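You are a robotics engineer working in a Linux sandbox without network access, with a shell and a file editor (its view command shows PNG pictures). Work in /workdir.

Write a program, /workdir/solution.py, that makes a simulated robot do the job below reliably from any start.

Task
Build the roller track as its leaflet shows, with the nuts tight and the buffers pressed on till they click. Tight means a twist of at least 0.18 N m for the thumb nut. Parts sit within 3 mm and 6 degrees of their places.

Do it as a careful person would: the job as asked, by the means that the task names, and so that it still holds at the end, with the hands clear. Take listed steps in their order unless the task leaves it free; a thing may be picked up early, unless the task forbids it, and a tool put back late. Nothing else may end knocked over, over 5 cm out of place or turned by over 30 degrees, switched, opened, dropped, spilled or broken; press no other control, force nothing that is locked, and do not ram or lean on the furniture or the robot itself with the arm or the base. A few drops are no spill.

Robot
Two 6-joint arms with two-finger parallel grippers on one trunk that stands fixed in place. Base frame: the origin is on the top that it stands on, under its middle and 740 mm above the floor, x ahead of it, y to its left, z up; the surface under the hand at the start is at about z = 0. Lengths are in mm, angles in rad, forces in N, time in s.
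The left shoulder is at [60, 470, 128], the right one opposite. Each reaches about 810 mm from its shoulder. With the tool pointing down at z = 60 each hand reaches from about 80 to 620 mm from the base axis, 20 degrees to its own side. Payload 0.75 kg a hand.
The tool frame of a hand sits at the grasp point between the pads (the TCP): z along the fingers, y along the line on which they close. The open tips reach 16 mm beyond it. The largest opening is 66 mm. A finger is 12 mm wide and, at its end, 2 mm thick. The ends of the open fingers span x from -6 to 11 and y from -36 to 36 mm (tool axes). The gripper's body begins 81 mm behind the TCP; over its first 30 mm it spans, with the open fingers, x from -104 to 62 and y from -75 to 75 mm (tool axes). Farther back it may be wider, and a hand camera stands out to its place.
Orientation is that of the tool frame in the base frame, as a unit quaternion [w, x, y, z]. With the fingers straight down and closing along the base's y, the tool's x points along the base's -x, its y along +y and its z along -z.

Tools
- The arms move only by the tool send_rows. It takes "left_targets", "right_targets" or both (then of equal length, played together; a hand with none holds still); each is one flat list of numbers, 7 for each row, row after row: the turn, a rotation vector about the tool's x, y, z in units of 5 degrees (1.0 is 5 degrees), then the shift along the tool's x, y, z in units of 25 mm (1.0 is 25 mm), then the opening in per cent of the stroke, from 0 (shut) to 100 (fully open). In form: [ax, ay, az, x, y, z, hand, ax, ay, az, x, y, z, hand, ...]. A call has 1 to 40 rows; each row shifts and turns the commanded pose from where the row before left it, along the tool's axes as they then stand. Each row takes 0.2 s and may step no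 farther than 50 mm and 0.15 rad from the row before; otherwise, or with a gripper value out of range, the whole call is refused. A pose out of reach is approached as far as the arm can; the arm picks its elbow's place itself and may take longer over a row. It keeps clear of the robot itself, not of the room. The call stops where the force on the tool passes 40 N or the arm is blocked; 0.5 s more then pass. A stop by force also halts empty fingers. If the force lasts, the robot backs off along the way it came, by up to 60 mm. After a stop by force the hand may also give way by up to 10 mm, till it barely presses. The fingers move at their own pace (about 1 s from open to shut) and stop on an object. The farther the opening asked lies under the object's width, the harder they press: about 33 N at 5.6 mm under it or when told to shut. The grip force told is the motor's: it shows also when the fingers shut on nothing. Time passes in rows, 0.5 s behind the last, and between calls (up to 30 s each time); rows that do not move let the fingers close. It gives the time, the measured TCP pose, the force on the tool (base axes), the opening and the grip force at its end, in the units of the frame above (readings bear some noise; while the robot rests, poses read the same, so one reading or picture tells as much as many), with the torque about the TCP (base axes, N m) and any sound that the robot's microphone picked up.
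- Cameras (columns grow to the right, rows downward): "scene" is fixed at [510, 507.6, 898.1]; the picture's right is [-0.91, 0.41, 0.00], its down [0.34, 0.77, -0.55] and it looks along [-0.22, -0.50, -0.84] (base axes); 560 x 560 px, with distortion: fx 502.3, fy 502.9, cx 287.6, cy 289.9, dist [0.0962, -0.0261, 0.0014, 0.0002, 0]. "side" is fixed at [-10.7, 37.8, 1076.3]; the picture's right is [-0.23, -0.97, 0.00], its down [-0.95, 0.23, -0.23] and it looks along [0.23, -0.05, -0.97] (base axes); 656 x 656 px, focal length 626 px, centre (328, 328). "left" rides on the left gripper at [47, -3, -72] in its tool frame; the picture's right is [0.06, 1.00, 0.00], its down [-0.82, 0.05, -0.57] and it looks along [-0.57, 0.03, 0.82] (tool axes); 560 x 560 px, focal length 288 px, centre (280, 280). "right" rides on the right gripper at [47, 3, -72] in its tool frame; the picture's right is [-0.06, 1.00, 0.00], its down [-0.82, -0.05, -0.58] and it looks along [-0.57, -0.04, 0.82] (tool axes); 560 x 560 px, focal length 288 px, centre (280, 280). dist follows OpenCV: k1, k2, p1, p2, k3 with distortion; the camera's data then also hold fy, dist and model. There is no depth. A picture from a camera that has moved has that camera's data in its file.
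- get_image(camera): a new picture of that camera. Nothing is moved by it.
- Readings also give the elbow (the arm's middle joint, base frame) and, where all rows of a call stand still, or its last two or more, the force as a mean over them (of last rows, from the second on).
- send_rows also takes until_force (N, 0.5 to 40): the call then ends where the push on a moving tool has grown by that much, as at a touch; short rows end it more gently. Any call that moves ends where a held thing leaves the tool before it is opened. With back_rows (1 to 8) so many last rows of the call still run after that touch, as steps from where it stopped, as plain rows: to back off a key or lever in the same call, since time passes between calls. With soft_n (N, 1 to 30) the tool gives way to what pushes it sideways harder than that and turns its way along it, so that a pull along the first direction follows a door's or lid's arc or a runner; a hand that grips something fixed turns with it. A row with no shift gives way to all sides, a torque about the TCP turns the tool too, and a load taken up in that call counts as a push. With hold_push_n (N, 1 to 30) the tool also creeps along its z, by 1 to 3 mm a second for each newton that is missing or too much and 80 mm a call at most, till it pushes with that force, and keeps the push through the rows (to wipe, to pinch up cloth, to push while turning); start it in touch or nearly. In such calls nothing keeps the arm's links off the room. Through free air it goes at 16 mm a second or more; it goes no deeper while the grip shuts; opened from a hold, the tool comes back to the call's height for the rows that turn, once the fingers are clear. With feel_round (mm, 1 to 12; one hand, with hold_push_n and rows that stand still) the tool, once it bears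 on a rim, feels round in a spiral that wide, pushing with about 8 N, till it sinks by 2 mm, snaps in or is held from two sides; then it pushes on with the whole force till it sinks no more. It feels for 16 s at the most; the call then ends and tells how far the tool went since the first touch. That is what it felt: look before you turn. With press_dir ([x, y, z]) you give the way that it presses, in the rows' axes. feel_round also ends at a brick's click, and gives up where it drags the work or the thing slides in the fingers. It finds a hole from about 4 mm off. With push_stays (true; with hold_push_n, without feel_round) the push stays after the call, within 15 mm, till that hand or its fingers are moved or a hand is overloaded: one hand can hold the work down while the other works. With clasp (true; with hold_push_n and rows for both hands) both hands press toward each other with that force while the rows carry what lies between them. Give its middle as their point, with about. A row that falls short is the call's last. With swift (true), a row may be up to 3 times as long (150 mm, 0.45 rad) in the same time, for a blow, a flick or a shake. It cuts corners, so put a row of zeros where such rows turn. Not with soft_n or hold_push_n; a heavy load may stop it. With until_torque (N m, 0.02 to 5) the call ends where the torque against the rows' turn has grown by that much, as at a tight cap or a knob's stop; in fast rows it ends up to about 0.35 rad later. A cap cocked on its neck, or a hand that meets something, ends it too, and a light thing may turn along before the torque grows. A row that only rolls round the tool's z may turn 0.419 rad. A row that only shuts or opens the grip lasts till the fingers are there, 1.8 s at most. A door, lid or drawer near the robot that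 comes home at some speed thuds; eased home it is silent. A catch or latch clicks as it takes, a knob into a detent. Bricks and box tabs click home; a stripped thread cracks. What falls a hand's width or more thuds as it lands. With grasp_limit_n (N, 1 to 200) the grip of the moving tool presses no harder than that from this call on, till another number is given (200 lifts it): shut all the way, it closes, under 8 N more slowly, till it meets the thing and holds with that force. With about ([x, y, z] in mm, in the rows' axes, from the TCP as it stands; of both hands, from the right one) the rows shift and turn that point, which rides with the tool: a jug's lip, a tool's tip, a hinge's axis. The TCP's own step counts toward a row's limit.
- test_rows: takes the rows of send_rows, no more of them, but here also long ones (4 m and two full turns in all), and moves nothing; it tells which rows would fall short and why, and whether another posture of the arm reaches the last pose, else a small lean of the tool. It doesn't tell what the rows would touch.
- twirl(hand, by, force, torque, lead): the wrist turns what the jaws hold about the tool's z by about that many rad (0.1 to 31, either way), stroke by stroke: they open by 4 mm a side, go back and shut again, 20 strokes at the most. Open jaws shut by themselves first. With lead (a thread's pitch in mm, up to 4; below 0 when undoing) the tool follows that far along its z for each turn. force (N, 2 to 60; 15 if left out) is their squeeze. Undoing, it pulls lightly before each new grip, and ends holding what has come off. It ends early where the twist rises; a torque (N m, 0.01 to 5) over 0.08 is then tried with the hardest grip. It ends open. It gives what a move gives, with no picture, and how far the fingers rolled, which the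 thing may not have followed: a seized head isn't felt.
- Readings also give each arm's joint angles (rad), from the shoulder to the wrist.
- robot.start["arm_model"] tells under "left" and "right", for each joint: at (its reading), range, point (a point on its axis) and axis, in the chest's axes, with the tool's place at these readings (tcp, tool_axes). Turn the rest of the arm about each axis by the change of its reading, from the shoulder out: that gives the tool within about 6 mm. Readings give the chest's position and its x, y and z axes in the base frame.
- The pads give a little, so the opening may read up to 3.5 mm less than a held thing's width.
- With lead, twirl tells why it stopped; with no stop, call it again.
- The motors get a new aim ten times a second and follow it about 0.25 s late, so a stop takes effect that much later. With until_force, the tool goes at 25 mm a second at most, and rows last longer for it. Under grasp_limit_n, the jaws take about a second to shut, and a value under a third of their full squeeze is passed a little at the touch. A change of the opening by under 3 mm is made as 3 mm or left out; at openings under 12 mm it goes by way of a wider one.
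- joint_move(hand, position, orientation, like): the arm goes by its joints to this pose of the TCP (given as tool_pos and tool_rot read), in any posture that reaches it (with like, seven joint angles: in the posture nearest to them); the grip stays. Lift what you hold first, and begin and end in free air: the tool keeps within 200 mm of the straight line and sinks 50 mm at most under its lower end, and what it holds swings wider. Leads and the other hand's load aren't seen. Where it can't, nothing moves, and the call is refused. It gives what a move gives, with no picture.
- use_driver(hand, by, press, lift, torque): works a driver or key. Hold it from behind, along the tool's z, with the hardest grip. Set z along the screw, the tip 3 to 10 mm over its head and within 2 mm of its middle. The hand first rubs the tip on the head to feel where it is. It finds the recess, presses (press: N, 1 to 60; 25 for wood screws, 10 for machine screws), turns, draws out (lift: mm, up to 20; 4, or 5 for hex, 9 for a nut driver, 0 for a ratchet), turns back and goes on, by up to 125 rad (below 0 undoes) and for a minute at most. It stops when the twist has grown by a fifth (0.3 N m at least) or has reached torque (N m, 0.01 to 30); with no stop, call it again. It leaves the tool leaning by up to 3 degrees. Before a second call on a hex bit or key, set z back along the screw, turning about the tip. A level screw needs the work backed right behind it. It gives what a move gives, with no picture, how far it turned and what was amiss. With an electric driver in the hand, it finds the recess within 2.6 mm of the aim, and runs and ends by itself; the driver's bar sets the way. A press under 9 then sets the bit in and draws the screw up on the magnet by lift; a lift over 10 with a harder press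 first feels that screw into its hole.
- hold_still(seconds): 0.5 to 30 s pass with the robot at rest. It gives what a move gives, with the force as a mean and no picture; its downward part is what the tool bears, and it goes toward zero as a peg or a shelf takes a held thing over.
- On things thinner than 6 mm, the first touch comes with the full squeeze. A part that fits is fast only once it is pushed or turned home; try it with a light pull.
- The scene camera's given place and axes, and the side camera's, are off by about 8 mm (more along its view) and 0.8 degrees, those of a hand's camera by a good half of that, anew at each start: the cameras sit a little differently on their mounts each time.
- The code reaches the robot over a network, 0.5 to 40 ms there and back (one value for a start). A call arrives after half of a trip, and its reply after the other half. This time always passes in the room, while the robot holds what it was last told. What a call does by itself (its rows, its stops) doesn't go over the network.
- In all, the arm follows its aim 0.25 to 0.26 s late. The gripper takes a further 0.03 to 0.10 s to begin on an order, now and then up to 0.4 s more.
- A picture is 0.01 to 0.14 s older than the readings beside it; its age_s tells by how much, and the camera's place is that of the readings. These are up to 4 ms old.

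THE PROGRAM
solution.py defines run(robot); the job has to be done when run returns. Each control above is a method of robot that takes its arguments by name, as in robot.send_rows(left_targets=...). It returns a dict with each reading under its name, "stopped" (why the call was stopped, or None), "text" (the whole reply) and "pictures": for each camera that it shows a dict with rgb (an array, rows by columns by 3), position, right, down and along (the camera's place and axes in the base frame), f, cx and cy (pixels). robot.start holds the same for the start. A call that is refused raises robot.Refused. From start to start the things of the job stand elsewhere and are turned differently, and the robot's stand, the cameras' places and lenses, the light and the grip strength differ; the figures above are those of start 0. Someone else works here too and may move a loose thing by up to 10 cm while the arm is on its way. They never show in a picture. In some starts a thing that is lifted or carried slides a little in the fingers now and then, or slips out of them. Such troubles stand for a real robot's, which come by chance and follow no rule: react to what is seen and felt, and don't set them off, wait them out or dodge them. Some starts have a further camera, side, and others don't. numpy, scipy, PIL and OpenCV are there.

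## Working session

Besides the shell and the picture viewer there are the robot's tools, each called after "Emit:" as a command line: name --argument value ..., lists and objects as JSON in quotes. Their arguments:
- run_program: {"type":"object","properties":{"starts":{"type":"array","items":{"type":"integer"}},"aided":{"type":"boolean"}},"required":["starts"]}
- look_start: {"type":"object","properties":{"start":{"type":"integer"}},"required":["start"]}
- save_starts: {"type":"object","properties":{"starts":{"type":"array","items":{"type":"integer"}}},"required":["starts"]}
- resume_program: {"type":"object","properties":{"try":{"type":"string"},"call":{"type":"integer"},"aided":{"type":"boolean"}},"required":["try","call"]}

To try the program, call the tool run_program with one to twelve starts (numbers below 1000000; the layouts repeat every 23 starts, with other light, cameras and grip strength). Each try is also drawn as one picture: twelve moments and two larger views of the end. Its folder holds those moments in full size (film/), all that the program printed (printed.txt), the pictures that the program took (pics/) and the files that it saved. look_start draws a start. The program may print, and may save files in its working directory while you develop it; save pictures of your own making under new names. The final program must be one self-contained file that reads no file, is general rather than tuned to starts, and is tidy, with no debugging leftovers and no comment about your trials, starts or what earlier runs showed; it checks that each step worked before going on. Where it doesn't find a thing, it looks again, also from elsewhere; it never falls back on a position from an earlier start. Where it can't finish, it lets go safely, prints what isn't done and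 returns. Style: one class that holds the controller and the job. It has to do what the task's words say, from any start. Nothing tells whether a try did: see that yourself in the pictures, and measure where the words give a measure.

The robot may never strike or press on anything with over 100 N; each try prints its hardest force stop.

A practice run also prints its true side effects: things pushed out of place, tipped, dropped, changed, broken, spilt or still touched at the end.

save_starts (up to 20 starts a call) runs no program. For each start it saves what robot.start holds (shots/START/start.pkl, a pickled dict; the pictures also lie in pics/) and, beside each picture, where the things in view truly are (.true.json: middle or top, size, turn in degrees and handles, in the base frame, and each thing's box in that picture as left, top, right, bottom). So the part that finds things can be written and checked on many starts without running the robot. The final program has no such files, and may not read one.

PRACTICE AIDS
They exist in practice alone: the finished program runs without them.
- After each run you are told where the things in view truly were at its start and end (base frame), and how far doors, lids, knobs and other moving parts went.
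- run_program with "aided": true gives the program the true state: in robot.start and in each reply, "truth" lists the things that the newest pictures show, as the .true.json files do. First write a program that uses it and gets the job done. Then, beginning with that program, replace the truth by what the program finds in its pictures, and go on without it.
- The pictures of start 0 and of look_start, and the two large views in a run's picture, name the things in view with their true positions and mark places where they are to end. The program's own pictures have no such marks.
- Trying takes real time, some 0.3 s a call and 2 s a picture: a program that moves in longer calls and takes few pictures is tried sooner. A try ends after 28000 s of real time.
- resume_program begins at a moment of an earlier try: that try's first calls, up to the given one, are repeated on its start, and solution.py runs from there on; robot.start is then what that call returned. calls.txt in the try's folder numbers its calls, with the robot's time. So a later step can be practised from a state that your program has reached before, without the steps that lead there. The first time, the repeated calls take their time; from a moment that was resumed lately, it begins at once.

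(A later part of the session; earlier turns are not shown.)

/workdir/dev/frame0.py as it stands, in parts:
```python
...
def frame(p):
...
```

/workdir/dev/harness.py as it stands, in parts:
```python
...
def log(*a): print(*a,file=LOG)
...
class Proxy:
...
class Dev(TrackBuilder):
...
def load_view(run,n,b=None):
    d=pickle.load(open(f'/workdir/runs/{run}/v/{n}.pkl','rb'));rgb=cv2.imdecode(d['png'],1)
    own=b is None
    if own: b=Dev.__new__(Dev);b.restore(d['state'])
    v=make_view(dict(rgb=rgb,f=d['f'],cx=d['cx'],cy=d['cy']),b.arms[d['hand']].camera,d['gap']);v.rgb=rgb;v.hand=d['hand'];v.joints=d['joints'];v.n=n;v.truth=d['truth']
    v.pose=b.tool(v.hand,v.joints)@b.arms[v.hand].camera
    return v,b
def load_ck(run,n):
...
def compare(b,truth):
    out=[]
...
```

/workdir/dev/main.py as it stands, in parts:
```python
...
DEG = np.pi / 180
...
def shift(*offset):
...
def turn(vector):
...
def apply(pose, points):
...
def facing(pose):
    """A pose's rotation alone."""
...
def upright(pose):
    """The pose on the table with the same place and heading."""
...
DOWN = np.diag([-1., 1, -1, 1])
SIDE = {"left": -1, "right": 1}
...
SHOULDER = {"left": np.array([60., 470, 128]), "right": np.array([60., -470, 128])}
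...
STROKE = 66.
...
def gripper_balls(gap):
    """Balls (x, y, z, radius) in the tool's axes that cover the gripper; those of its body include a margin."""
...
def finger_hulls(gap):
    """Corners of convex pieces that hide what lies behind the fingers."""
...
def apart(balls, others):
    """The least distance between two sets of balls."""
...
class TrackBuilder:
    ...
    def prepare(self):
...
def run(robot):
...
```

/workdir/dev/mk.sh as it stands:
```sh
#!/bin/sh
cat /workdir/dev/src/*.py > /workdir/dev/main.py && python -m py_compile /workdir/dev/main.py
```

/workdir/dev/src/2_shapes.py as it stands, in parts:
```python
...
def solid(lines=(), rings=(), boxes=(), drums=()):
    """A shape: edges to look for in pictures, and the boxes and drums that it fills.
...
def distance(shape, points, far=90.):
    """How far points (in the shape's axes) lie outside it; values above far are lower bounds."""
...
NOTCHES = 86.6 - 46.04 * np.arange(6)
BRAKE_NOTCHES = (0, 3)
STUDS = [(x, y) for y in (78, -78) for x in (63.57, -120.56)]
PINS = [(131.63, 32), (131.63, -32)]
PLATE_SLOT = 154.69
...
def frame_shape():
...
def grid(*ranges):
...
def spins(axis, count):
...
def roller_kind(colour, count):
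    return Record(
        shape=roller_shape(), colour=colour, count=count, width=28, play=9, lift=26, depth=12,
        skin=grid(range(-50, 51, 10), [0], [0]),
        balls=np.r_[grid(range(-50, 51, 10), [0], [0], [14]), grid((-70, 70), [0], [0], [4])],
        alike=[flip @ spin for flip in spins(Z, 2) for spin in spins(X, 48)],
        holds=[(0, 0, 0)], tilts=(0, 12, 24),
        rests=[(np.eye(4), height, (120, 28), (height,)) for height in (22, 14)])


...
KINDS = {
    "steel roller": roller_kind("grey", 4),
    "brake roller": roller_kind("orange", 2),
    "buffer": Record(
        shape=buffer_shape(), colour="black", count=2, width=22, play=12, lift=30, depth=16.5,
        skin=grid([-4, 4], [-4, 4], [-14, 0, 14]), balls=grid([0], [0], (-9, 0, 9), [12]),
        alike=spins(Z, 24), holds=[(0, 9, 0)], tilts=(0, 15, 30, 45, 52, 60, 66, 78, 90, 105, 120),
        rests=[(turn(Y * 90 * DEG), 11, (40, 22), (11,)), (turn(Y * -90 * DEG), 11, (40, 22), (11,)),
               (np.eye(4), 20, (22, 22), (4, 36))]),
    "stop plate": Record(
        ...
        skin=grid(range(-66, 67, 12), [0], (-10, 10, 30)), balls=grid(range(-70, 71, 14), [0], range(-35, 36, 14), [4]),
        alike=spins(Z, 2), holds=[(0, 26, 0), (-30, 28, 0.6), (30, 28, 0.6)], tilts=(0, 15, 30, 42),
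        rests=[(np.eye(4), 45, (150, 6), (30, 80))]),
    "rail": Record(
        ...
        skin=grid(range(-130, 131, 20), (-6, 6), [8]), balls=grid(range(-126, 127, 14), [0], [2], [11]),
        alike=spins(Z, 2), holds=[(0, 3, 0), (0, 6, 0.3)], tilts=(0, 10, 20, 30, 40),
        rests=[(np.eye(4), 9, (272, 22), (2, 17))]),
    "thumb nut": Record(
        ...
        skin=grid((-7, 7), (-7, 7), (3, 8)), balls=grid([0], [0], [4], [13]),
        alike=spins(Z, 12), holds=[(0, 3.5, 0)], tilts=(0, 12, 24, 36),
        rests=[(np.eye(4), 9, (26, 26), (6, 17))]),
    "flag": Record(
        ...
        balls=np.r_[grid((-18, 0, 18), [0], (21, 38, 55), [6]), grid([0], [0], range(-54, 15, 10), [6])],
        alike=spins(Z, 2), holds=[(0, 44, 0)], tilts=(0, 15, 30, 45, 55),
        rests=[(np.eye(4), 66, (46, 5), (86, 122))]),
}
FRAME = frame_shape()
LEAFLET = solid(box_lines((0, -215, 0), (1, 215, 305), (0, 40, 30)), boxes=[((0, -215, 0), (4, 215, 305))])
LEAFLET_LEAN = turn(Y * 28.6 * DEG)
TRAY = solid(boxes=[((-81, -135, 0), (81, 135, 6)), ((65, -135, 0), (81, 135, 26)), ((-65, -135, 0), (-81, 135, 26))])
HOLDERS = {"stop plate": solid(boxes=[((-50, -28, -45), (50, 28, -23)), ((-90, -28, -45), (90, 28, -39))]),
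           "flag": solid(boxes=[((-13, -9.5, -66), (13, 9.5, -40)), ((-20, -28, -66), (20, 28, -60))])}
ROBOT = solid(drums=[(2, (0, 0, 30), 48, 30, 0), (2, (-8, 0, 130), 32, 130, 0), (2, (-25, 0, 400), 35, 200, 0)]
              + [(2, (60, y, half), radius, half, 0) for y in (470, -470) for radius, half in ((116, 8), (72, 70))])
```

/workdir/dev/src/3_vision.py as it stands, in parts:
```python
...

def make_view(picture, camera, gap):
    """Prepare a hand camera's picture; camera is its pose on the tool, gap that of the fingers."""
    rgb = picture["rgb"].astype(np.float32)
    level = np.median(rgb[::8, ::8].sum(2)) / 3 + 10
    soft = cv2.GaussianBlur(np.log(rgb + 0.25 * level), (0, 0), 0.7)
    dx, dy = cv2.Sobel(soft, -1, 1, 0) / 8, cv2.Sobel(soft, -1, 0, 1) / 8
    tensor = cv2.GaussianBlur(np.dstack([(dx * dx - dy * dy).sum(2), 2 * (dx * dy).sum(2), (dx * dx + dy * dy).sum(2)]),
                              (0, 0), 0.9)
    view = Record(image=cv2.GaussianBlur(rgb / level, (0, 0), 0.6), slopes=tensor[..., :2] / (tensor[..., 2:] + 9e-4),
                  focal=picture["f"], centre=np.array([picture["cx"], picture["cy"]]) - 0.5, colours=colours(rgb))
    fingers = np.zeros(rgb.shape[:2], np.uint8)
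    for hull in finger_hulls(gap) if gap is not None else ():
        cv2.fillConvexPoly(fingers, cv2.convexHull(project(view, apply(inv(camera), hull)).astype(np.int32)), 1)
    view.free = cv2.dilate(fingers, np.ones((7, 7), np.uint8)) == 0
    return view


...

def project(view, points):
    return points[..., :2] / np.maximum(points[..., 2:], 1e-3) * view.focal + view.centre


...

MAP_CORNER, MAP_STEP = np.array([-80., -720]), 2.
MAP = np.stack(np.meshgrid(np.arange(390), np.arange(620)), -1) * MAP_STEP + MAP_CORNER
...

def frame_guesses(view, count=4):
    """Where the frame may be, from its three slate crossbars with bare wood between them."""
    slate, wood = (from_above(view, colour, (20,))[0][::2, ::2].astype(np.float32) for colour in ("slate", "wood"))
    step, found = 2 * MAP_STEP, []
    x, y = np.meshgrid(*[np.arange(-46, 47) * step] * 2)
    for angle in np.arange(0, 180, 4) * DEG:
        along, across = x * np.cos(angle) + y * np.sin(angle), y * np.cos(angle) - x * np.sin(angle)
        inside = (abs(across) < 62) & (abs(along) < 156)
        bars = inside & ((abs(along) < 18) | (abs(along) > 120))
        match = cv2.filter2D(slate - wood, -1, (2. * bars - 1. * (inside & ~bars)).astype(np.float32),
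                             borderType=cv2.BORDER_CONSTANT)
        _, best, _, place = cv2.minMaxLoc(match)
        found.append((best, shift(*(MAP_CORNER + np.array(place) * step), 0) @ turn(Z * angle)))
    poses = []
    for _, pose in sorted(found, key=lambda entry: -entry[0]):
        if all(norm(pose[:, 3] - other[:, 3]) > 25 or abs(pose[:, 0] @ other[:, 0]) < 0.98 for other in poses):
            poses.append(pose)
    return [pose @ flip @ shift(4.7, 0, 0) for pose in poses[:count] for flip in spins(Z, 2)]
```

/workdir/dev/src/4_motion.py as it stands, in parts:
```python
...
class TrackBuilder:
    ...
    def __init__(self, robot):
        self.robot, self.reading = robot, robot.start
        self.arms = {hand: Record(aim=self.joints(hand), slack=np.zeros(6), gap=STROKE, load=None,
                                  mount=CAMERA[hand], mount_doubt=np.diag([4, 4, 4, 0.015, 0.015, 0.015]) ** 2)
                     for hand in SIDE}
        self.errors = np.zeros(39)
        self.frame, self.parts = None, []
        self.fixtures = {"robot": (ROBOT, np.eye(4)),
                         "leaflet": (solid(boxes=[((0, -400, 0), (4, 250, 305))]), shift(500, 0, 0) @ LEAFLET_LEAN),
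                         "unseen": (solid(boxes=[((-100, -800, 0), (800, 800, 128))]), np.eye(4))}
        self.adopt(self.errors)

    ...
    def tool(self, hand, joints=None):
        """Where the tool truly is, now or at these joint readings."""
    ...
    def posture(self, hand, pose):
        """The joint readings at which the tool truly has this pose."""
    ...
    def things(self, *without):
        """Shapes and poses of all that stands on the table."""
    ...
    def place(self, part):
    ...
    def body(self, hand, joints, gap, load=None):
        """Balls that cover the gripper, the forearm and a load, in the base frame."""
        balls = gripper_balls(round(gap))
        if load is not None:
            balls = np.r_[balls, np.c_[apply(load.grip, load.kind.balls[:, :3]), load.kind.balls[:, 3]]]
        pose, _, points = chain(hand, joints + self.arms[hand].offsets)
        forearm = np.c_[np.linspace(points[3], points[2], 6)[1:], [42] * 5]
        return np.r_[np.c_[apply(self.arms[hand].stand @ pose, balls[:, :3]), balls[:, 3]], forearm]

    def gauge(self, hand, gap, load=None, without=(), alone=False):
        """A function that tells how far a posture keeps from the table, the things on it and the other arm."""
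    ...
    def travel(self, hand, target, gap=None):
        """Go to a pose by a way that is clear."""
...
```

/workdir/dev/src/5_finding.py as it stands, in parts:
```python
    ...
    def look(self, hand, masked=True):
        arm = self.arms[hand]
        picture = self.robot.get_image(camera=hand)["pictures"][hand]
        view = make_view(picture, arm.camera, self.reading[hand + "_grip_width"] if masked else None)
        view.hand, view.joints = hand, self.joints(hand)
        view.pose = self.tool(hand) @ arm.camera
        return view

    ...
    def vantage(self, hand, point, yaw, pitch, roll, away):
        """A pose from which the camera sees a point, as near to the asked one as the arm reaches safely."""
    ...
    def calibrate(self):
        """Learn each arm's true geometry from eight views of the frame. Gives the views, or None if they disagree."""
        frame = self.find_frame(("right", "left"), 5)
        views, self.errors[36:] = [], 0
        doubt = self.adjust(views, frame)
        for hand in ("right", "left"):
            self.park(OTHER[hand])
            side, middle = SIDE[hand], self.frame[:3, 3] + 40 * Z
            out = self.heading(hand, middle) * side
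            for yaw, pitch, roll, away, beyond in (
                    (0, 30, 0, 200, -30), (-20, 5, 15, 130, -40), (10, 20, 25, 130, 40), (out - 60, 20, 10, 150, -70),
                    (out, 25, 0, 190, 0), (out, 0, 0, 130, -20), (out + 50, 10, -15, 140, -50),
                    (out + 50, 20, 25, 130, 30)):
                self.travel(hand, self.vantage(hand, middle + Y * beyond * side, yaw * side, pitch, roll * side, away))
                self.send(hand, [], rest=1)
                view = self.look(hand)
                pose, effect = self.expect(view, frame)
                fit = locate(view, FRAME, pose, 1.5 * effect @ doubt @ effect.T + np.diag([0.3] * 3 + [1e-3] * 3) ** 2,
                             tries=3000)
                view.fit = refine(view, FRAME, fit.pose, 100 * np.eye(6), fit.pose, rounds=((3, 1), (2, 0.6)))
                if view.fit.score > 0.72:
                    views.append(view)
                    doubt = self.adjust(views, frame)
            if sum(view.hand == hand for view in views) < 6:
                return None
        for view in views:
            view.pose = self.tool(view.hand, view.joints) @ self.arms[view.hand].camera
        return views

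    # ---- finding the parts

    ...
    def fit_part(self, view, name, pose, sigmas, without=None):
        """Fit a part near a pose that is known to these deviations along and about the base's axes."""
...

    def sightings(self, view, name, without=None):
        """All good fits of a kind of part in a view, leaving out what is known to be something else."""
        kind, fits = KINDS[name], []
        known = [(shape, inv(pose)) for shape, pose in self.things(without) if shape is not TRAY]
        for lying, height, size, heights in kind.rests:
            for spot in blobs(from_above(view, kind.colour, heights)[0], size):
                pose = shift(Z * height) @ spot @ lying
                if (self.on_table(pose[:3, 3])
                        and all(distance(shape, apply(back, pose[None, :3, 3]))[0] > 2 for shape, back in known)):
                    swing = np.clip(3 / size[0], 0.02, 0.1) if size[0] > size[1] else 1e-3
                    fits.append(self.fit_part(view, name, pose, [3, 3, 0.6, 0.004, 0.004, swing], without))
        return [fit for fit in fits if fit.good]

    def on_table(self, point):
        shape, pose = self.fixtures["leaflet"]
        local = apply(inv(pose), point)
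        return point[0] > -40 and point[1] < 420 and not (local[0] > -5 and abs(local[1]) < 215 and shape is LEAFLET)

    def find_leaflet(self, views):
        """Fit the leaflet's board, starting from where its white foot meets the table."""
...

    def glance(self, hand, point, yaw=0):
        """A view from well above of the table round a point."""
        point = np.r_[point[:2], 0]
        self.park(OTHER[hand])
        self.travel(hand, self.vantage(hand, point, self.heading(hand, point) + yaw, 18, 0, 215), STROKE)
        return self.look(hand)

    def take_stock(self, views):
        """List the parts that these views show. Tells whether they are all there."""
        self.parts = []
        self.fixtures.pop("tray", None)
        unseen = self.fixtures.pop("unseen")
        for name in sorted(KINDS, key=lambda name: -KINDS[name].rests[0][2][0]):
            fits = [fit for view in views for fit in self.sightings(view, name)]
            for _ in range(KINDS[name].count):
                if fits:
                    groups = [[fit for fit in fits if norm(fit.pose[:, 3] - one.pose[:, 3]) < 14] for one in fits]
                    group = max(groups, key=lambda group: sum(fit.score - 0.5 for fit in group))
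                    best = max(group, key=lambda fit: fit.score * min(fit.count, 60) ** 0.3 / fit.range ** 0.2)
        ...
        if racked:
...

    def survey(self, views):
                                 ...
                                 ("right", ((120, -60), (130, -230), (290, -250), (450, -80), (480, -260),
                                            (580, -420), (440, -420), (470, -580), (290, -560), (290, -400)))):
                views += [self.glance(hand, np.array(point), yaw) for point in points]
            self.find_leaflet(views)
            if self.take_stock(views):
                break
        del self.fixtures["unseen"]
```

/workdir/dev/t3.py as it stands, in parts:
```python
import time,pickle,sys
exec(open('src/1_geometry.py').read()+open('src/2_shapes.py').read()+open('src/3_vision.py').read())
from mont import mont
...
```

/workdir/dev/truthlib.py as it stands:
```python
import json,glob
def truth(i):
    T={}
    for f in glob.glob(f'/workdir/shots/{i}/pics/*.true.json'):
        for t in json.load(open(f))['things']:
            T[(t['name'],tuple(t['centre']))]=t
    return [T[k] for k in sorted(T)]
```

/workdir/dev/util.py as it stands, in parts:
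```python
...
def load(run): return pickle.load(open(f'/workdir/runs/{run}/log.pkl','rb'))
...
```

```bash
cd /workdir/dev
python - <<'E'
import re
def sub(f,a,b,n=1):
    s=open(f).read();assert a in s,(f,a);open(f,'w').write(s.replace(a,b) if n==0 else s.replace(a,b,n))
f='src/3_vision.py'
s=open(f).read()
i,j=s.index('def make_view'),s.index('def project')
s=s[:i]+'''def make_view(picture, camera, gap, wood):
    """Prepare a hand camera's picture, given the camera's pose on the tool, the fingers' gap and the table's hue."""
    rgb = picture["rgb"].astype(np.float32)
    level = np.median(rgb[::8, ::8].sum(2)) / 3 + 10
    soft = cv2.GaussianBlur(np.log(rgb + 0.25 * level), (0, 0), 0.7)
    dx, dy = cv2.Sobel(soft, -1, 1, 0) / 8, cv2.Sobel(soft, -1, 0, 1) / 8
    tensor = np.dstack([(dx * dx - dy * dy).sum(2), 2 * (dx * dy).sum(2), (dx * dx + dy * dy).sum(2)])
    tensor = cv2.GaussianBlur(tensor, (0, 0), 0.9)
    view = Record(image=cv2.GaussianBlur(rgb / level, (0, 0), 0.6), slopes=tensor[..., :2] / (tensor[..., 2:] + 9e-4),
                  focal=picture["f"], centre=np.array([picture["cx"], picture["cy"]]) - 0.5)
    view.wood, view.colours = colours(rgb, wood)
    gripper = np.zeros(rgb.shape[:2], np.uint8)
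    gripper[-35:] = 1
    for hull in finger_hulls(gap) if gap is not None else ():
        cv2.fillConvexPoly(gripper, cv2.convexHull(project(view, apply(inv(camera), hull)).astype(np.int32)), 1)
    view.free = cv2.dilate(gripper, np.ones((7, 7), np.uint8)) == 0
    return view


def colours(rgb, wood):
    """The hue of the table's wood, found anew if it is None, and a mask for each colour, judged against it."""
    red, green, blue = np.log(cv2.GaussianBlur(rgb, (0, 0), 0.8) + 3).transpose(2, 0, 1)
    red, blue = red - green, blue - green
    if wood is None:
        brown = (abs(red - 0.25) < 0.2) & (abs(blue + 0.42) < 0.25) & (green > 3.6)
        wood = [np.median(plane[brown]) for plane in (red, green, blue)] if brown.mean() > 0.05 else (0.22, 4.4, -0.35)
    red, light, blue = red - wood[0], green - wood[1], blue - wood[2]
    cool = blue - red
    return wood, {"yellow": (blue < -0.38) & (red < 0.18 - 0.2 * blue), "orange": (blue < -0.3) & (red > 0.3),
                  "red": (red > 0.5) & (blue > -0.4), "blue": cool > 1.15, "slate": (cool > 0.5) & (light > -1.3),
                  "black": (light < -0.75) & (cool > 0.2), "grey": (cool > 0.27) & (cool < 1) & (light > -0.75),
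                  "white": (cool > 0.27) & (cool < 0.85) & (light > -0.25),
                  "wood": (abs(cool) < 0.2) & (abs(red) < 0.12) & (light > -0.9)}


'''+s[j:]
i,j=s.index('MAP_CORNER, MAP_STEP ='),s.index('def frame_guesses')
s=s[:i]+'''MAP_CORNER, MAP_STEP = np.array([-80., -760]), 2.
MAP = np.stack(np.meshgrid(np.arange(440), np.arange(640)), -1) * MAP_STEP + MAP_CORNER


def from_above(view, colour, heights):
    """Maps of the table: where something of this colour may stand at all these heights, and what the view covers."""
    filled = covered = cv2.circle(np.zeros(MAP.shape[:2], np.uint8),
                                  ((view.pose[:2, 3] - MAP_CORNER) / MAP_STEP).astype(int).tolist(),
                                  int(1.5 * view.pose[2, 3] / MAP_STEP), 1, -1) > 0
    lens = np.c_[np.eye(3, 2) * view.focal, [*view.centre, 1]] @ inv(view.pose)[:3]
    masks = np.dstack([view.colours[colour], view.free]).astype(np.float32)
    for height in heights:
        plane = lens @ np.c_[np.eye(4, 2) * MAP_STEP, [*MAP_CORNER, height, 1]]
        seen = cv2.warpPerspective(masks, plane, MAP.shape[1::-1], flags=cv2.INTER_LINEAR | cv2.WARP_INVERSE_MAP)
        filled, covered = filled & (seen[..., 0] > 0.4), covered & (seen[..., 1] > 0.9)
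    return filled & covered, covered


def blobs(filled, size):
    """Poses on the table for the patches of a map that could be all or most of an outline of this size."""
    poses = []
    filled = cv2.morphologyEx(filled.astype(np.uint8), cv2.MORPH_OPEN, np.ones((1 + size[1] // 14 * 2,) * 2, np.uint8)
                              ) if size[0] > 100 else filled.astype(np.uint8)
    for contour in cv2.findContours(filled, cv2.RETR_EXTERNAL, cv2.CHAIN_APPROX_SIMPLE)[0]:
        middle, sides, angle = cv2.minAreaRect(contour)
        width, length = (np.sort(sides) + 1) * MAP_STEP
        if 0.55 * size[0] < length < 1.15 * size[0] + 12 and 0.4 * size[1] < width < 1.5 * size[1] + 8:
            heading = turn(Z * (angle + 90 * (sides[0] < sides[1])) * DEG)
            pose, missing = shift(*(MAP_CORNER + np.array(middle) * MAP_STEP), 0) @ heading, (size[0] - length) / 2
            poses += [pose @ shift(x, 0, 0) for x in ((-missing, missing) if missing > 8 else (0,))]
    return poses


'''+s[j:]
open(f,'w').write(s)

f='src/2_shapes.py'
sub(f,'''        rests=[(np.eye(4), height, (120, 28), (height,)) for height in (22, 14)])''','''        rests=[(np.eye(4), 22, (120, 28), (22,))], falls=[(np.eye(4), 14, (120, 28), (14,))])''')
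sub(f,'''holds=[(0, 0, 0)], tilts=(0, 12, 24),''','''pad=(4, 0, 7), holds=[(0, 0, 0)], tilts=(0, 12, 24),''')
sub(f,'''alike=spins(Z, 24), holds=[(0, 9, 0)], tilts=(0, 15, 30, 45, 52, 60, 66, 78, 90, 105, 120),
        rests=[(turn(Y * 90 * DEG), 11, (40, 22), (11,)), (turn(Y * -90 * DEG), 11, (40, 22), (11,)),
               (np.eye(4), 20, (22, 22), (4, 36))]),''','''alike=spins(Z, 24), pad=(4, 0, 10), holds=[(0, 7, 0)], tilts=(0, 15, 30, 38, 45, 52, 60, 75, 90, 120),
        rests=[(turn(Y * way * 90 * DEG), 11, (40, 22), (11,)) for way in (1, -1)],
        falls=[(flip, 20, (22, 22), (4, 36)) for flip in spins(Y, 2)]),''')
sub(f,'''alike=spins(Z, 2), holds=[(0, 26, 0), (-30, 28, 0.6), (30, 28, 0.6)], tilts=(0, 15, 30, 42),
        rests=[(np.eye(4), 45, (150, 6), (30, 80))]),''','''alike=spins(Z, 2), pad=(4, 0, 8), holds=[(0, 26, 0), (-30, 28, 0.6), (30, 28, 0.6)], tilts=(0, 15, 30, 42),
        rests=[(np.eye(4), 45, (150, 6), (30, 80))], falls=[]),''')
sub(f,'''alike=spins(Z, 2), holds=[(0, 3, 0), (0, 6, 0.3)], tilts=(0, 10, 20, 30, 40),
        rests=[(np.eye(4), 9, (272, 22), (2, 17))]),''','''alike=spins(Z, 2), pad=(4, 0, 8), holds=[(0, 3, 0), (0, 6, 0.5)], tilts=(0, 10, 20, 30, 40),
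        rests=[(np.eye(4), 9, (272, 22), (2, 17))], falls=[]),''')
sub(f,'''alike=spins(Z, 12), holds=[(0, 3.5, 0)], tilts=(0, 12, 24, 36),
        rests=[(np.eye(4), 9, (26, 26), (6, 17))]),''','''alike=spins(Z, 24), pad=(0, 0, 8), holds=[(0, 3.5, 0)], tilts=(0, 12, 24, 36),
        rests=[(np.eye(4), 9, (26, 26), (6, 17))], falls=[]),''')
sub(f,'''alike=spins(Z, 2), holds=[(0, 44, 0)], tilts=(0, 15, 30, 45, 55),
        rests=[(np.eye(4), 66, (46, 5), (86, 122))]),''','''alike=spins(Z, 2), pad=(4, 0, 8), holds=[(0, 44, 0)], tilts=(0, 15, 30, 45, 55),
        rests=[(np.eye(4), 66, (46, 5), (86, 122))], falls=[]),''')
sub(f,'''FRAME = frame_shape()
''','''FRAME = frame_shape()
ACROSS = turn(Z * 90 * DEG)
SLOTS = [shift(x, 0, 43.2) @ ACROSS for x in NOTCHES]
STEPS = {"steel roller": [slot for number, slot in enumerate(SLOTS) if number not in BRAKE_NOTCHES],
         "brake roller": [SLOTS[number] for number in BRAKE_NOTCHES],
         "buffer": [shift(*pin, 51.4) for pin in PINS],
         "stop plate": [shift(PLATE_SLOT, 0, 55.5) @ ACROSS],
         "rail": [shift(-28.5, y, 58.8) for y in (78, -78)],
         "thumb nut": [shift(*stud, 76.8) for stud in STUDS],
         "flag": [shift(127.7, 79.1, 109.8)]}
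''')
s=open(f).read()+'''

def walls(right, ahead):
    return solid(boxes=[((-500, right - 200, 0), (1000, right, 900)), ((ahead, -900, 0), (ahead + 200, 900, 900))])

'''
open(f,'w').write(s)

f='src/4_motion.py'
sub(f,'gap=STROKE, load=None,\n','gap=STROKE, load=None, wood=None,\n')
sub(f,'''{"robot": (ROBOT, np.eye(4)),''','''{"robot": (ROBOT, np.eye(4)), "walls": (walls(-550, 690), np.eye(4)),''')
f='src/5_finding.py'
sub(f,'''if masked else None)''','''if masked else None, arm.wood)''')
sub(f,'''            view.pose = self.tool(view.hand, view.joints) @ self.arms[view.hand].camera
''','''            view.pose = self.tool(view.hand, view.joints) @ self.arms[view.hand].camera
        for hand, arm in self.arms.items():
            arm.wood = np.median([view.wood for view in views if view.hand == hand], 0)
''')
s=open(f).read()
i,j=s.index('    def sightings'),s.index('    def on_table')
s=s[:i]+'''    def fits_there(self, kind, pose, without=None):
        """Whether a part could be at a pose without running into what is known."""
        balls = apply(pose, kind.balls[:, :3])
        return all((distance(shape, apply(inv(at), balls)) - kind.balls[:, 3]).min() > -5
                   for shape, at in self.things(without) if shape is not TRAY and (without is None or not without.holder
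                                                                                   or shape is not without.holder[0]))

    def sightings(self, view, name, rests, without=None):
        """All good fits in a view of a kind of part that lies in one of these ways, and isn't something else."""
        kind, fits = KINDS[name], []
        for lying, height, size, heights in rests:
            for spot in blobs(from_above(view, kind.colour, heights)[0], size):
                pose = shift(Z * height) @ spot @ lying
                if self.on_table(pose[:3, 3]) and self.fits_there(kind, pose, without):
                    swing = np.clip(3 / size[0], 0.02, 0.1) if size[0] > size[1] else 1e-3
                    fits.append(self.fit_part(view, name, pose, [3, 3, 0.6, 0.004, 0.004, swing], without))
        return [fit for fit in fits if fit.good]

'''+s[j:]
s=s.replace('''self.sightings(view, name)]''','''self.sightings(view, name, KINDS[name].rests)]''')
s=s.replace('''    def glance(''','''    def find_walls(self, views):
        """The walls to the right and ahead stand where the table's wood is last seen."""
        wood, covered = np.sum([from_above(view, "wood", (0,)) for view in views], 0)
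        right = MAP[:, 0, 1][wood[:, 150:].sum(1) > 0.4 * covered[:, 150:].sum(1) + 20].min(initial=-550)
        ahead = MAP[0, :, 0][wood[:220].sum(0) > 0.4 * covered[:220].sum(0) + 10].max(initial=690)
        self.fixtures["walls"] = walls(right, ahead), np.eye(4)

    def glance(''')
s=s.replace('''            self.find_leaflet(views)
''','''            self.find_leaflet(views)
            self.find_walls(views)
''')
s=s.replace('''        self.travel(hand, self.vantage(hand, point, self.heading(hand, point) + yaw, 18, 0, 215), STROKE)''','''        self.travel(hand, self.vantage(hand, point, self.heading(hand, point) + yaw, 18, 0, 215), STROKE)''')
s=s.replace('''(580, -420), (440, -420), (470, -580), (290, -560), (290, -400)''','''(620, -400), (460, -420), (290, -380), (340, -470), (560, -470)''')
open(f,'w').write(s)
sub('harness.py',"b.arms[d['hand']].camera,d['gap'])","b.arms[d['hand']].camera,d['gap'],getattr(b.arms[d['hand']],'wood',None))")
E
sh mk.sh; cat > t9.py <<'E'
from harness import *
from truthlib import truth
for run,c in(('008_start1',90),('008_start5',90),('008_start10',85)):
  b=load_ck(run,c);ns=sorted(int(f.split('/')[-1][:-4]) for f in glob.glob(f'/workdir/runs/{run}/v/*'))[5:]
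  V=[load_view(run,n,b)[0] for n in ns[:16]]
  for h in SIDE: b.arms[h].wood=np.median([v.wood for v in V if v.hand==h],0)
  V+=[load_view(run,n,b)[0] for n in ns[16:]]
  b.fixtures['unseen']=None;t=time.time();b.parts=[];b.find_leaflet(V);b.find_walls(V);print(b.fixtures['walls'][0].boxes[[0,1],[1,0],[1,0]],b.take_stock(V),time.time()-t)
  print(compare(b,truth(int(run.split('start')[1]))))
E
python t9.py
```

```text
[-688.  742.] True 10.347137212753296
roller[1.3 0.5 0.2] roller[0.5 0.1 0.2] rail[ 2.  -0.2 -0.1] rail[ 2.5  0.1 -0.1] flag[ 2.7  0.1 -0.4] buffer[ 2.6  0.1 -0.1] buffer[2.  0.3 0.1] roller[ 0.7 -0.4 -0.1] roller[ 1.  -0.3 -0.2] roller[ 1.4 -0.1 -0.3] roller[ 0.9  0.1 -0.2] plate[2.6 0.9 0. ] nut[ 2.3 -0.4 -0.1] nut[ 2.2 -0.2 -0.1] nut[ 2.6 -1.  -0.1] frame[ 1.8 -0.4  0. ]
[-640.  738.] True 10.575900793075562
roller[ 1.6  2.6 -0. ] roller[ 2.4  1.6 -0.4] rail[ 2.5  1.  -0.1] rail[ 2.4  1.8 -0.4] flag[ 0.2  0.7 -0.3] buffer[ 0.4  2.4 -0. ] buffer[-0.4  0.3 -0. ] roller[ 1.9  2.5 -0.8] roller[ 1.9  2.5 -0.7] roller[ 1.9  1.5 -0.8] roller[ 1.7  1.9 -0. ] plate[ 0.4  1.  -0. ] nut[-1.4  2.9 -0.2] nut[ 0.2  1.9 -0. ] nut[-1.1 -0.2 -0.1] frame[2.2 2.9 0. ]
[-588.  734.] False 10.476177215576172
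roller[-3.9 -0.   0.3] roller[-4.1  0.4  0.3] rail[-3.7  0.4 -0.1] rail[-4.5 -0.8 -0.1] flagNone buffer[-4.6  0.  -0.1] buffer[-4.9 -1.7 -0.2] roller[-4.2  0.9 -0.1] roller[-3.4  0.5 -0.1] roller[-3.7 -0.  -0.1] roller[-4.5 -0.2  0.1] plate[-4.3  0.8 -0.2] nut[-4.   0.8 -0. ] nut[-4.   0.5 -0.1] nut[-5.4 -0.3 -0. ] frame[-4.5  0.8  0. ]
```

```bash
cd /workdir/dev; cat > src/6_planning.py <<'E'

    # ---- planning

    def spot_pose(self, spot):
        return spot.pose if spot.seat is None else self.frame @ spot.seat

    def stance(self, hand, part, pose, grip, plumb=False):
        """The best tool pose for holding a part by a grip at a pose, with its cost; None if there is none."""
        kind, options, best = part.kind, [], None
        for same in kind.alike:
            tool = pose @ same @ inv(grip)
            lean = np.arccos(max(-tool[2, 2], -1) * 0.999999)
            if lean < (5 if plumb else 62) * DEG and self.room(hand, tool) > 0.02:
                room = min(self.room(hand, each) for each in (tool, shift(Z * kind.lift) @ tool, tool @ STANDOFF))
                if room > 0.02:
                    options.append(((lean / 0.6) ** 2 + 0.08 / room, tool))
        clearance = options and self.gauge(hand, kind.width + kind.play, without=(part,), alone=True)
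        for cost, tool in sorted(options, key=lambda option: option[0]):
            if best and cost > best.cost - 0.2:
                break
            spare = clearance(self.posture(hand, tool))
            if spare > 0.5:
                spare = min(spare, *(clearance(self.posture(hand, each)) - extra for each, extra in (
                    (tool @ shift(Z * -15), 0), (tool @ STANDOFF, 3), (shift(Z * kind.lift) @ tool, 2))))
            if spare > 0.5 and (best is None or cost + 2 / spare < best.cost):
                best = Record(hand=hand, grip=grip, tool=tool, cost=cost + 2 / spare)
        return best

    def stances(self, part, pose, choices, plumb=False):
        """For those of the choices of hand and grip that serve at a pose, the stance."""
        found = {key: self.stance(key[0], part, pose, grip, plumb) for key, grip in choices.items()}
        return {key: stance for key, stance in found.items() if stance}

    def free_spots(self, part, count=8):
        """Roomy places on the table, those that both arms reach first."""
        points = grid(range(90, 460, 15), range(-330, 200, 15), [15])
        free = np.min([distance(shape, apply(inv(pose), points)) for shape, pose in self.things(part)], 0)
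        reach = cdist(points, list(SHOULDER.values())).max(1)
        merit, spots = np.minimum(free, 70) - 0.5 * (reach - 560).clip(0), []
        for point in points[free > 30][np.argsort(-merit[free > 30])]:
            if len(spots) < count and all(norm(point - other) > 50 for other in spots):
                spots.append(point)
        return [shift(*point[:2], 0) for point in spots]

    def stopovers(self, part):
        """Places where a part can change hands or grips: a free slot, a spot on the table, or in the air."""
        if "roller" in part.name:
            taken = [self.place(other)[:3, 3] for other in self.parts]
            return [Record(seat=slot, air=False) for slot in SLOTS
                    if norm(taken - (self.frame @ slot)[:3, 3], axis=1).min() > 25]
        if part.name in HOLDERS:
            return [Record(seat=None, pose=shift(x, y, 190) @ ACROSS, air=True) for x, y in ((300, 0), (360, 0), (300, -80))]
        lying, height = (part.kind.falls + part.kind.rests)[0][:2]
        return [Record(seat=None, pose=shift(Z * height) @ spot @ ACROSS @ lying, air=False) for spot in self.free_spots(part)]

    def plan(self, part, seat):
        """How to take a part (stance), where to bring it next (spot) and, in the air, who takes it there (taker)."""
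        kind = part.kind
        choices = {(hand, number): grip for hand in SIDE for number, (grip, _) in enumerate(grips(part.name))}
        extra = {key: grips(part.name)[key[1]][1] for key in choices}
        if part.hand:
            starts = {(part.hand, -1): Record(hand=part.hand, grip=part.grip, cost=0)}
            choices[part.hand, -1], extra[part.hand, -1] = part.grip, 0
        else:
            starts = self.stances(part, self.place(part), choices)
        ends = self.stances(part, self.frame @ seat, choices, plumb=part.name == "thumb nut")
        plans = [Record(stance=starts[key], spot=Record(seat=seat, air=False), cost=starts[key].cost + end.cost + extra[key])
                 for key, end in ends.items() if key in starts]
        for spot in self.stopovers(part) if starts and ends else ():
            least = min(start.cost for start in starts.values()) + min(end.cost for end in ends.values()) + STOPOVER
            if any(plan.cost < least + (plan.spot.seat is not seat) * 2.5 for plan in plans):
                break
            there = self.stances(part, self.spot_pose(spot), {key: choices[key] for key in {*starts, *ends}})
            for first, second in itertools.product(starts.keys() & there.keys(), ends.keys() & there.keys()):
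                pair = there[first], there[second]
                if not spot.air or first[0] != second[0] and 3 < apart(*(
                        self.body(one.hand, self.posture(one.hand, one.tool), kind.width + kind.play) for one in pair)):
                    plans.append(Record(stance=starts[first], spot=spot, giver=pair[0], taker=pair[1], cost=(
                        starts[first].cost + pair[0].cost + pair[1].cost + ends[second].cost + extra[first]
                        + extra[second] + STOPOVER)))
        if not plans:
            raise RuntimeError(f"no way to bring the {part.name} to its place")
        return min(plans, key=lambda plan: plan.cost)
E
python - <<'E'
def sub(f,a,b,n=1):
    s=open(f).read();assert a in s,(f,a);open(f,'w').write(s.replace(a,b) if n==0 else s.replace(a,b,n))
sub('src/2_shapes.py','''

def walls(''','''STANDOFF = shift(0, 0, -60)      # from a grip back to where the hand looks at the part
STOPOVER = 3.                    # what changing hands or grips costs in a plan


def carried(pose, balls):
    return np.c_[apply(pose, balls[:, :3]), balls[:, 3]]


@functools.lru_cache(None)
def grips(name):
    """The ways to hold a kind of part: its pose in the tool's axes, and a cost."""
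    kind, found = KINDS[name], []
    body = gripper_balls(0)[gripper_balls(0)[:, 2] < -70]
    for (x, z, cost), tilt in itertools.product(kind.holds, {way * tilt for tilt in kind.tilts for way in (1, -1)}):
        grip = shift(kind.pad) @ DOWN @ turn(Y * tilt * DEG) @ shift(-x, 0, -z)
        if apart(body, carried(grip, kind.balls)) > 0:
            found.append((grip, cost))
    return found


def walls(''')
sub('src/4_motion.py','''np.r_[balls, np.c_[apply(load.grip, load.kind.balls[:, :3]), load.kind.balls[:, 3]]]''','''np.r_[balls, carried(load.grip, load.kind.balls)]''')
sub('src/4_motion.py','''np.r_[np.c_[apply(self.arms[hand].stand @ pose, balls[:, :3]), balls[:, 3]], forearm]''','''np.r_[carried(self.arms[hand].stand @ pose, balls), forearm]''')
E
sh mk.sh; cat > t10.py <<'E'
from harness import *
from truthlib import truth
WALL=dict(zip(range(23),[-605,-670,-640,-700,-650,-640,-690,-640,-630,-630,-588,-615,-565,-625,-680,-750,-615,-790,-560,-660,-660,-670,-655]))
class Fake:
    class Refused(Exception): pass
    def __init__(s): s.start=pickle.load(open('/workdir/shots/1/start.pkl','rb'))
def world(i):
    b=Dev(Proxy(Fake()));del b.fixtures['unseen'];b.fixtures['walls']=walls(WALL[i],720),np.eye(4)
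    for t in truth(i):
        c=np.array(t['centre'],float);yaw=t.get('yaw',t.get('turn',0))*DEG;n=t['name']
        if n=='track frame': b.frame=shift(c[0],c[1],0)@turn(Z*yaw);continue
        n={'guide rail':'rail','route flag':'flag','rubber buffer':'buffer'}.get(n,n)
        P=shift(c)@turn(Z*(yaw+(90*DEG if 'roller' in n or n=='buffer' else 0)))@KINDS[n].rests[0][0]
        b.parts.append(Record(name=n,kind=KINDS[n],pose=P,seat=None,hand=None,grip=None,holder=(HOLDERS[n],P) if n in HOLDERS else None,done=False))
    R=[p.pose for p in b.parts if 'roller' in p.name];b.fixtures['tray']=TRAY,shift(*np.mean(R,0)[:2,3],0)@facing(upright(R[0]))
    rails=[p.pose for p in b.parts if p.name=='rail'];xm=max(apply(r,[[136,0,0],[-136,0,0]])[:,0].max() for r in rails)
    b.fixtures['leaflet']=LEAFLET,shift(max(xm+36,510),-60,0)@LEAFLET_LEAN
    return b
if __name__=='__main__':
  for i in map(int,sys.argv[1:]):
    b=world(i);t0=time.time();out=[]
    for name,seats in STEPS.items():
        seats=sorted(seats,key=lambda s:(b.frame@s)[1,3])
        for seat in seats:
            c=[p for p in b.parts if p.name==name and not p.done]
            if not c: continue
            p=min(c,key=lambda p:p.pose[0,3]);txt=''
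            for k in range(3):
                try: pl=b.plan(p,seat)
                except RuntimeError as e: txt+='NONE';break
                txt+=f'{pl.stance.hand[0]}{pl.cost:.1f}'+('^' if pl.spot.air else '')
                if pl.spot.air: p.hand=pl.taker.hand;p.grip=pl.taker.grip
                else: p.hand=None;p.seat=pl.spot.seat;p.pose=b.spot_pose(pl.spot)
                if pl.spot.seat is seat: break
            p.hand=None;p.seat=seat;p.done=True;out.append(name[:2]+':'+txt)
    print(i,' '.join(out),round(time.time()-t0),flush=True)
E
python -c "
from truthlib import truth
print(truth(0)[0])"; export OMP_NUM_THREADS=1 OPENBLAS_NUM_THREADS=1; (python t10.py 0 1 2 3 4 5 6 7 8 9 10 11 > /tmp/o1 2>&1 &  python t10.py 12 13 14 15 16 17 18 19 20 21 22 > /tmp/o2 2>&1; wait); cat /tmp/o1 /tmp/o2
```

```text
{'name': 'brake roller', 'centre': [189.0, 286.0, 22.0], 'size': [28.0, 149.0, 28.0], 'yaw': 14.0, 'tilt': 11, 'foot_top_z': [6.0, 38.0], 'box': [434, 39, 560, 88]}
0 st:l1.2 st:l1.1 st:l0.9 st:l1.1 br:l5.2r1.2 br:l1.0 bu:r4.6 bu:NONE st:r0.4 ra:r1.7 ra:r2.1 th:r1.0 th:r0.9 th:r5.2l1.0 fl:r0.3 28
1 st:l1.7 st:l1.2 st:l0.9 st:l1.1 br:l5.0r1.0 br:l1.0 bu:r4.6 bu:NONE st:r0.4 ra:r1.2 ra:r2.3 th:r1.1 th:r1.0 th:r1.2 fl:r0.3 18
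2 st:l1.5 st:l1.2 st:l0.9 st:l1.2 br:l5.0r1.0 br:l1.0 bu:NONE bu:NONE st:r0.4 ra:r1.2 ra:r1.6 th:r0.9 th:r0.9 th:r1.3 fl:r0.3 21
3 st:l1.6 st:l1.2 st:l0.9 st:l1.1 br:l5.1r1.0 br:l1.0 bu:NONE bu:r4.6 st:r0.4 ra:NONE ra:r1.6 th:r0.9 th:r0.9 th:r5.2l1.1 fl:r0.4 25
4 st:l1.2 st:l1.1 st:l0.9 st:l1.1 br:l4.3 br:l0.9 bu:NONE bu:NONE st:r0.4 ra:NONE ra:r1.6 th:r0.9 th:r0.9 th:r5.1l1.0 fl:r0.3 27
5 st:l2.2 st:l1.5 st:l1.0 st:l1.1 br:l1.6 br:l0.8 bu:NONE bu:r4.7 st:r2.3 ra:r1.6 ra:l2.2 th:r3.1 th:r1.0 th:r1.0 fl:r4.0 19
6 st:l1.7 st:l1.2 st:l0.9 st:l1.3 br:l5.0r1.0 br:l1.0 bu:r4.7 bu:NONE st:r0.4 ra:r3.4 ra:r1.4 th:r1.2 th:r1.0 th:r5.2l1.0 fl:r0.3 23
7 st:l1.8 st:l1.3 st:l0.9 st:l1.0 br:l5.2r1.0 br:l1.1 bu:r4.5 bu:r5.8 st:r0.4 ra:r1.4 ra:r1.8 th:r0.9 th:r0.9 th:r1.1 fl:r0.3 22
8 st:l1.8 st:l1.3 st:l0.9 st:l1.0 br:l5.3r1.0 br:l1.3 bu:r4.8 bu:NONE st:r0.4 ra:r1.5 ra:r1.5 th:r0.9 th:r0.9 th:l1.4 fl:r0.4 18
9 st:l1.2 st:l1.1 st:l0.9 st:l1.1 br:l5.0r1.0 br:l0.9 bu:r4.6 bu:NONE st:r0.4 ra:r1.2 ra:r1.2 th:r1.0 th:r0.9 th:r5.8l1.3 fl:r0.3 23
10 st:l1.3 st:l1.1 st:l0.9 st:l1.1 br:l1.2 br:l0.9 bu:r4.5 bu:NONE st:r0.4 ra:l1.1 ra:l2.2 th:r5.3r0.9 th:r1.1 th:r5.1l1.0 fl:r0.4 28
11 st:l2.3 st:l1.5 st:l1.0 st:l1.1 br:l1.6 br:l0.9 bu:NONE bu:NONE st:r7.4^l0.9 ra:r1.5 ra:r1.6 th:r1.0 th:r0.9 th:NONE fl:NONE 15
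12 st:l2.3 st:l1.5 st:l1.0 st:l1.1 br:l1.6 br:l0.8 bu:NONE bu:NONE st:r7.5^l0.9 ra:r1.2 ra:r1.2 th:r1.0 th:r0.9 th:r5.2l0.9 fl:r1.9 19
13 st:l2.0 st:l1.5 st:l1.0 st:l1.3 br:l5.6r1.0 br:l1.6 bu:NONE bu:r4.5 st:r0.4 ra:r1.2 ra:r1.2 th:r0.9 th:r1.0 th:r5.8r0.9 fl:r0.3 21
14 st:l1.3 st:l1.2 st:l0.9 st:l1.1 br:l5.1r1.1 br:l0.9 bu:NONE bu:NONE st:r0.4 ra:r1.7 ra:r1.3 th:r1.2 th:r0.9 th:r5.2l0.9 fl:r0.3 20
15 st:l2.0 st:l1.3 st:l0.9 st:l1.1 br:l5.6r1.0 br:l1.5 bu:r5.9 bu:r5.2 st:r0.4 ra:r1.1 ra:r1.1 th:r1.1 th:r0.9 th:r1.1 fl:r0.3 17
16 st:l1.7 st:l1.2 st:l0.9 st:l1.0 br:l5.0r1.0 br:l1.0 bu:r5.5 bu:NONE st:r0.4 ra:r1.2 ra:r1.1 th:r1.0 th:r5.5r1.0 th:r5.2l1.0 fl:r0.3 21
17 st:l2.0 st:l1.6 st:l1.0 st:l1.1 br:l5.7r1.0 br:l1.6 bu:NONE bu:NONE st:r0.4 ra:r1.1 ra:r1.2 th:r0.9 th:r1.0 th:r1.0 fl:r0.3 20
18 st:l1.4 st:l1.2 st:l0.9 st:l1.1 br:l5.1r1.0 br:l1.0 bu:NONE bu:NONE st:r0.4 ra:r1.2 ra:l3.2 th:r1.0 th:r0.9 th:r5.3l1.0 fl:r0.3 15
19 st:l1.3 st:l1.2 st:l0.9 st:l1.1 br:l5.2r1.1 br:l1.0 bu:NONE bu:NONE st:r0.4 ra:r1.7 ra:r1.7 th:r0.9 th:r0.9 th:r5.1l1.0 fl:r0.3 27
20 st:l1.6 st:l1.2 st:l0.9 st:l1.1 br:l5.1r1.0 br:l1.0 bu:r4.6 bu:NONE st:r0.4 ra:r1.2 ra:r1.6 th:r0.9 th:r1.0 th:r1.0 fl:r0.3 21
21 st:l1.5 st:l1.2 st:l0.9 st:l1.1 br:l5.1r1.1 br:l1.0 bu:r4.9 bu:r4.6 st:r0.4 ra:l1.7 ra:l2.3 th:r0.9 th:r0.9 th:r5.1l1.0 fl:r0.3 27
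22 st:l1.6 st:l1.3 st:l0.9 st:l1.1 br:l5.1r1.0 br:l1.1 bu:r5.2 bu:r4.7 st:r0.4 ra:NONE ra:r1.7 th:r0.9 th:r0.9 th:r5.2l1.1 fl:r0.3 25
```

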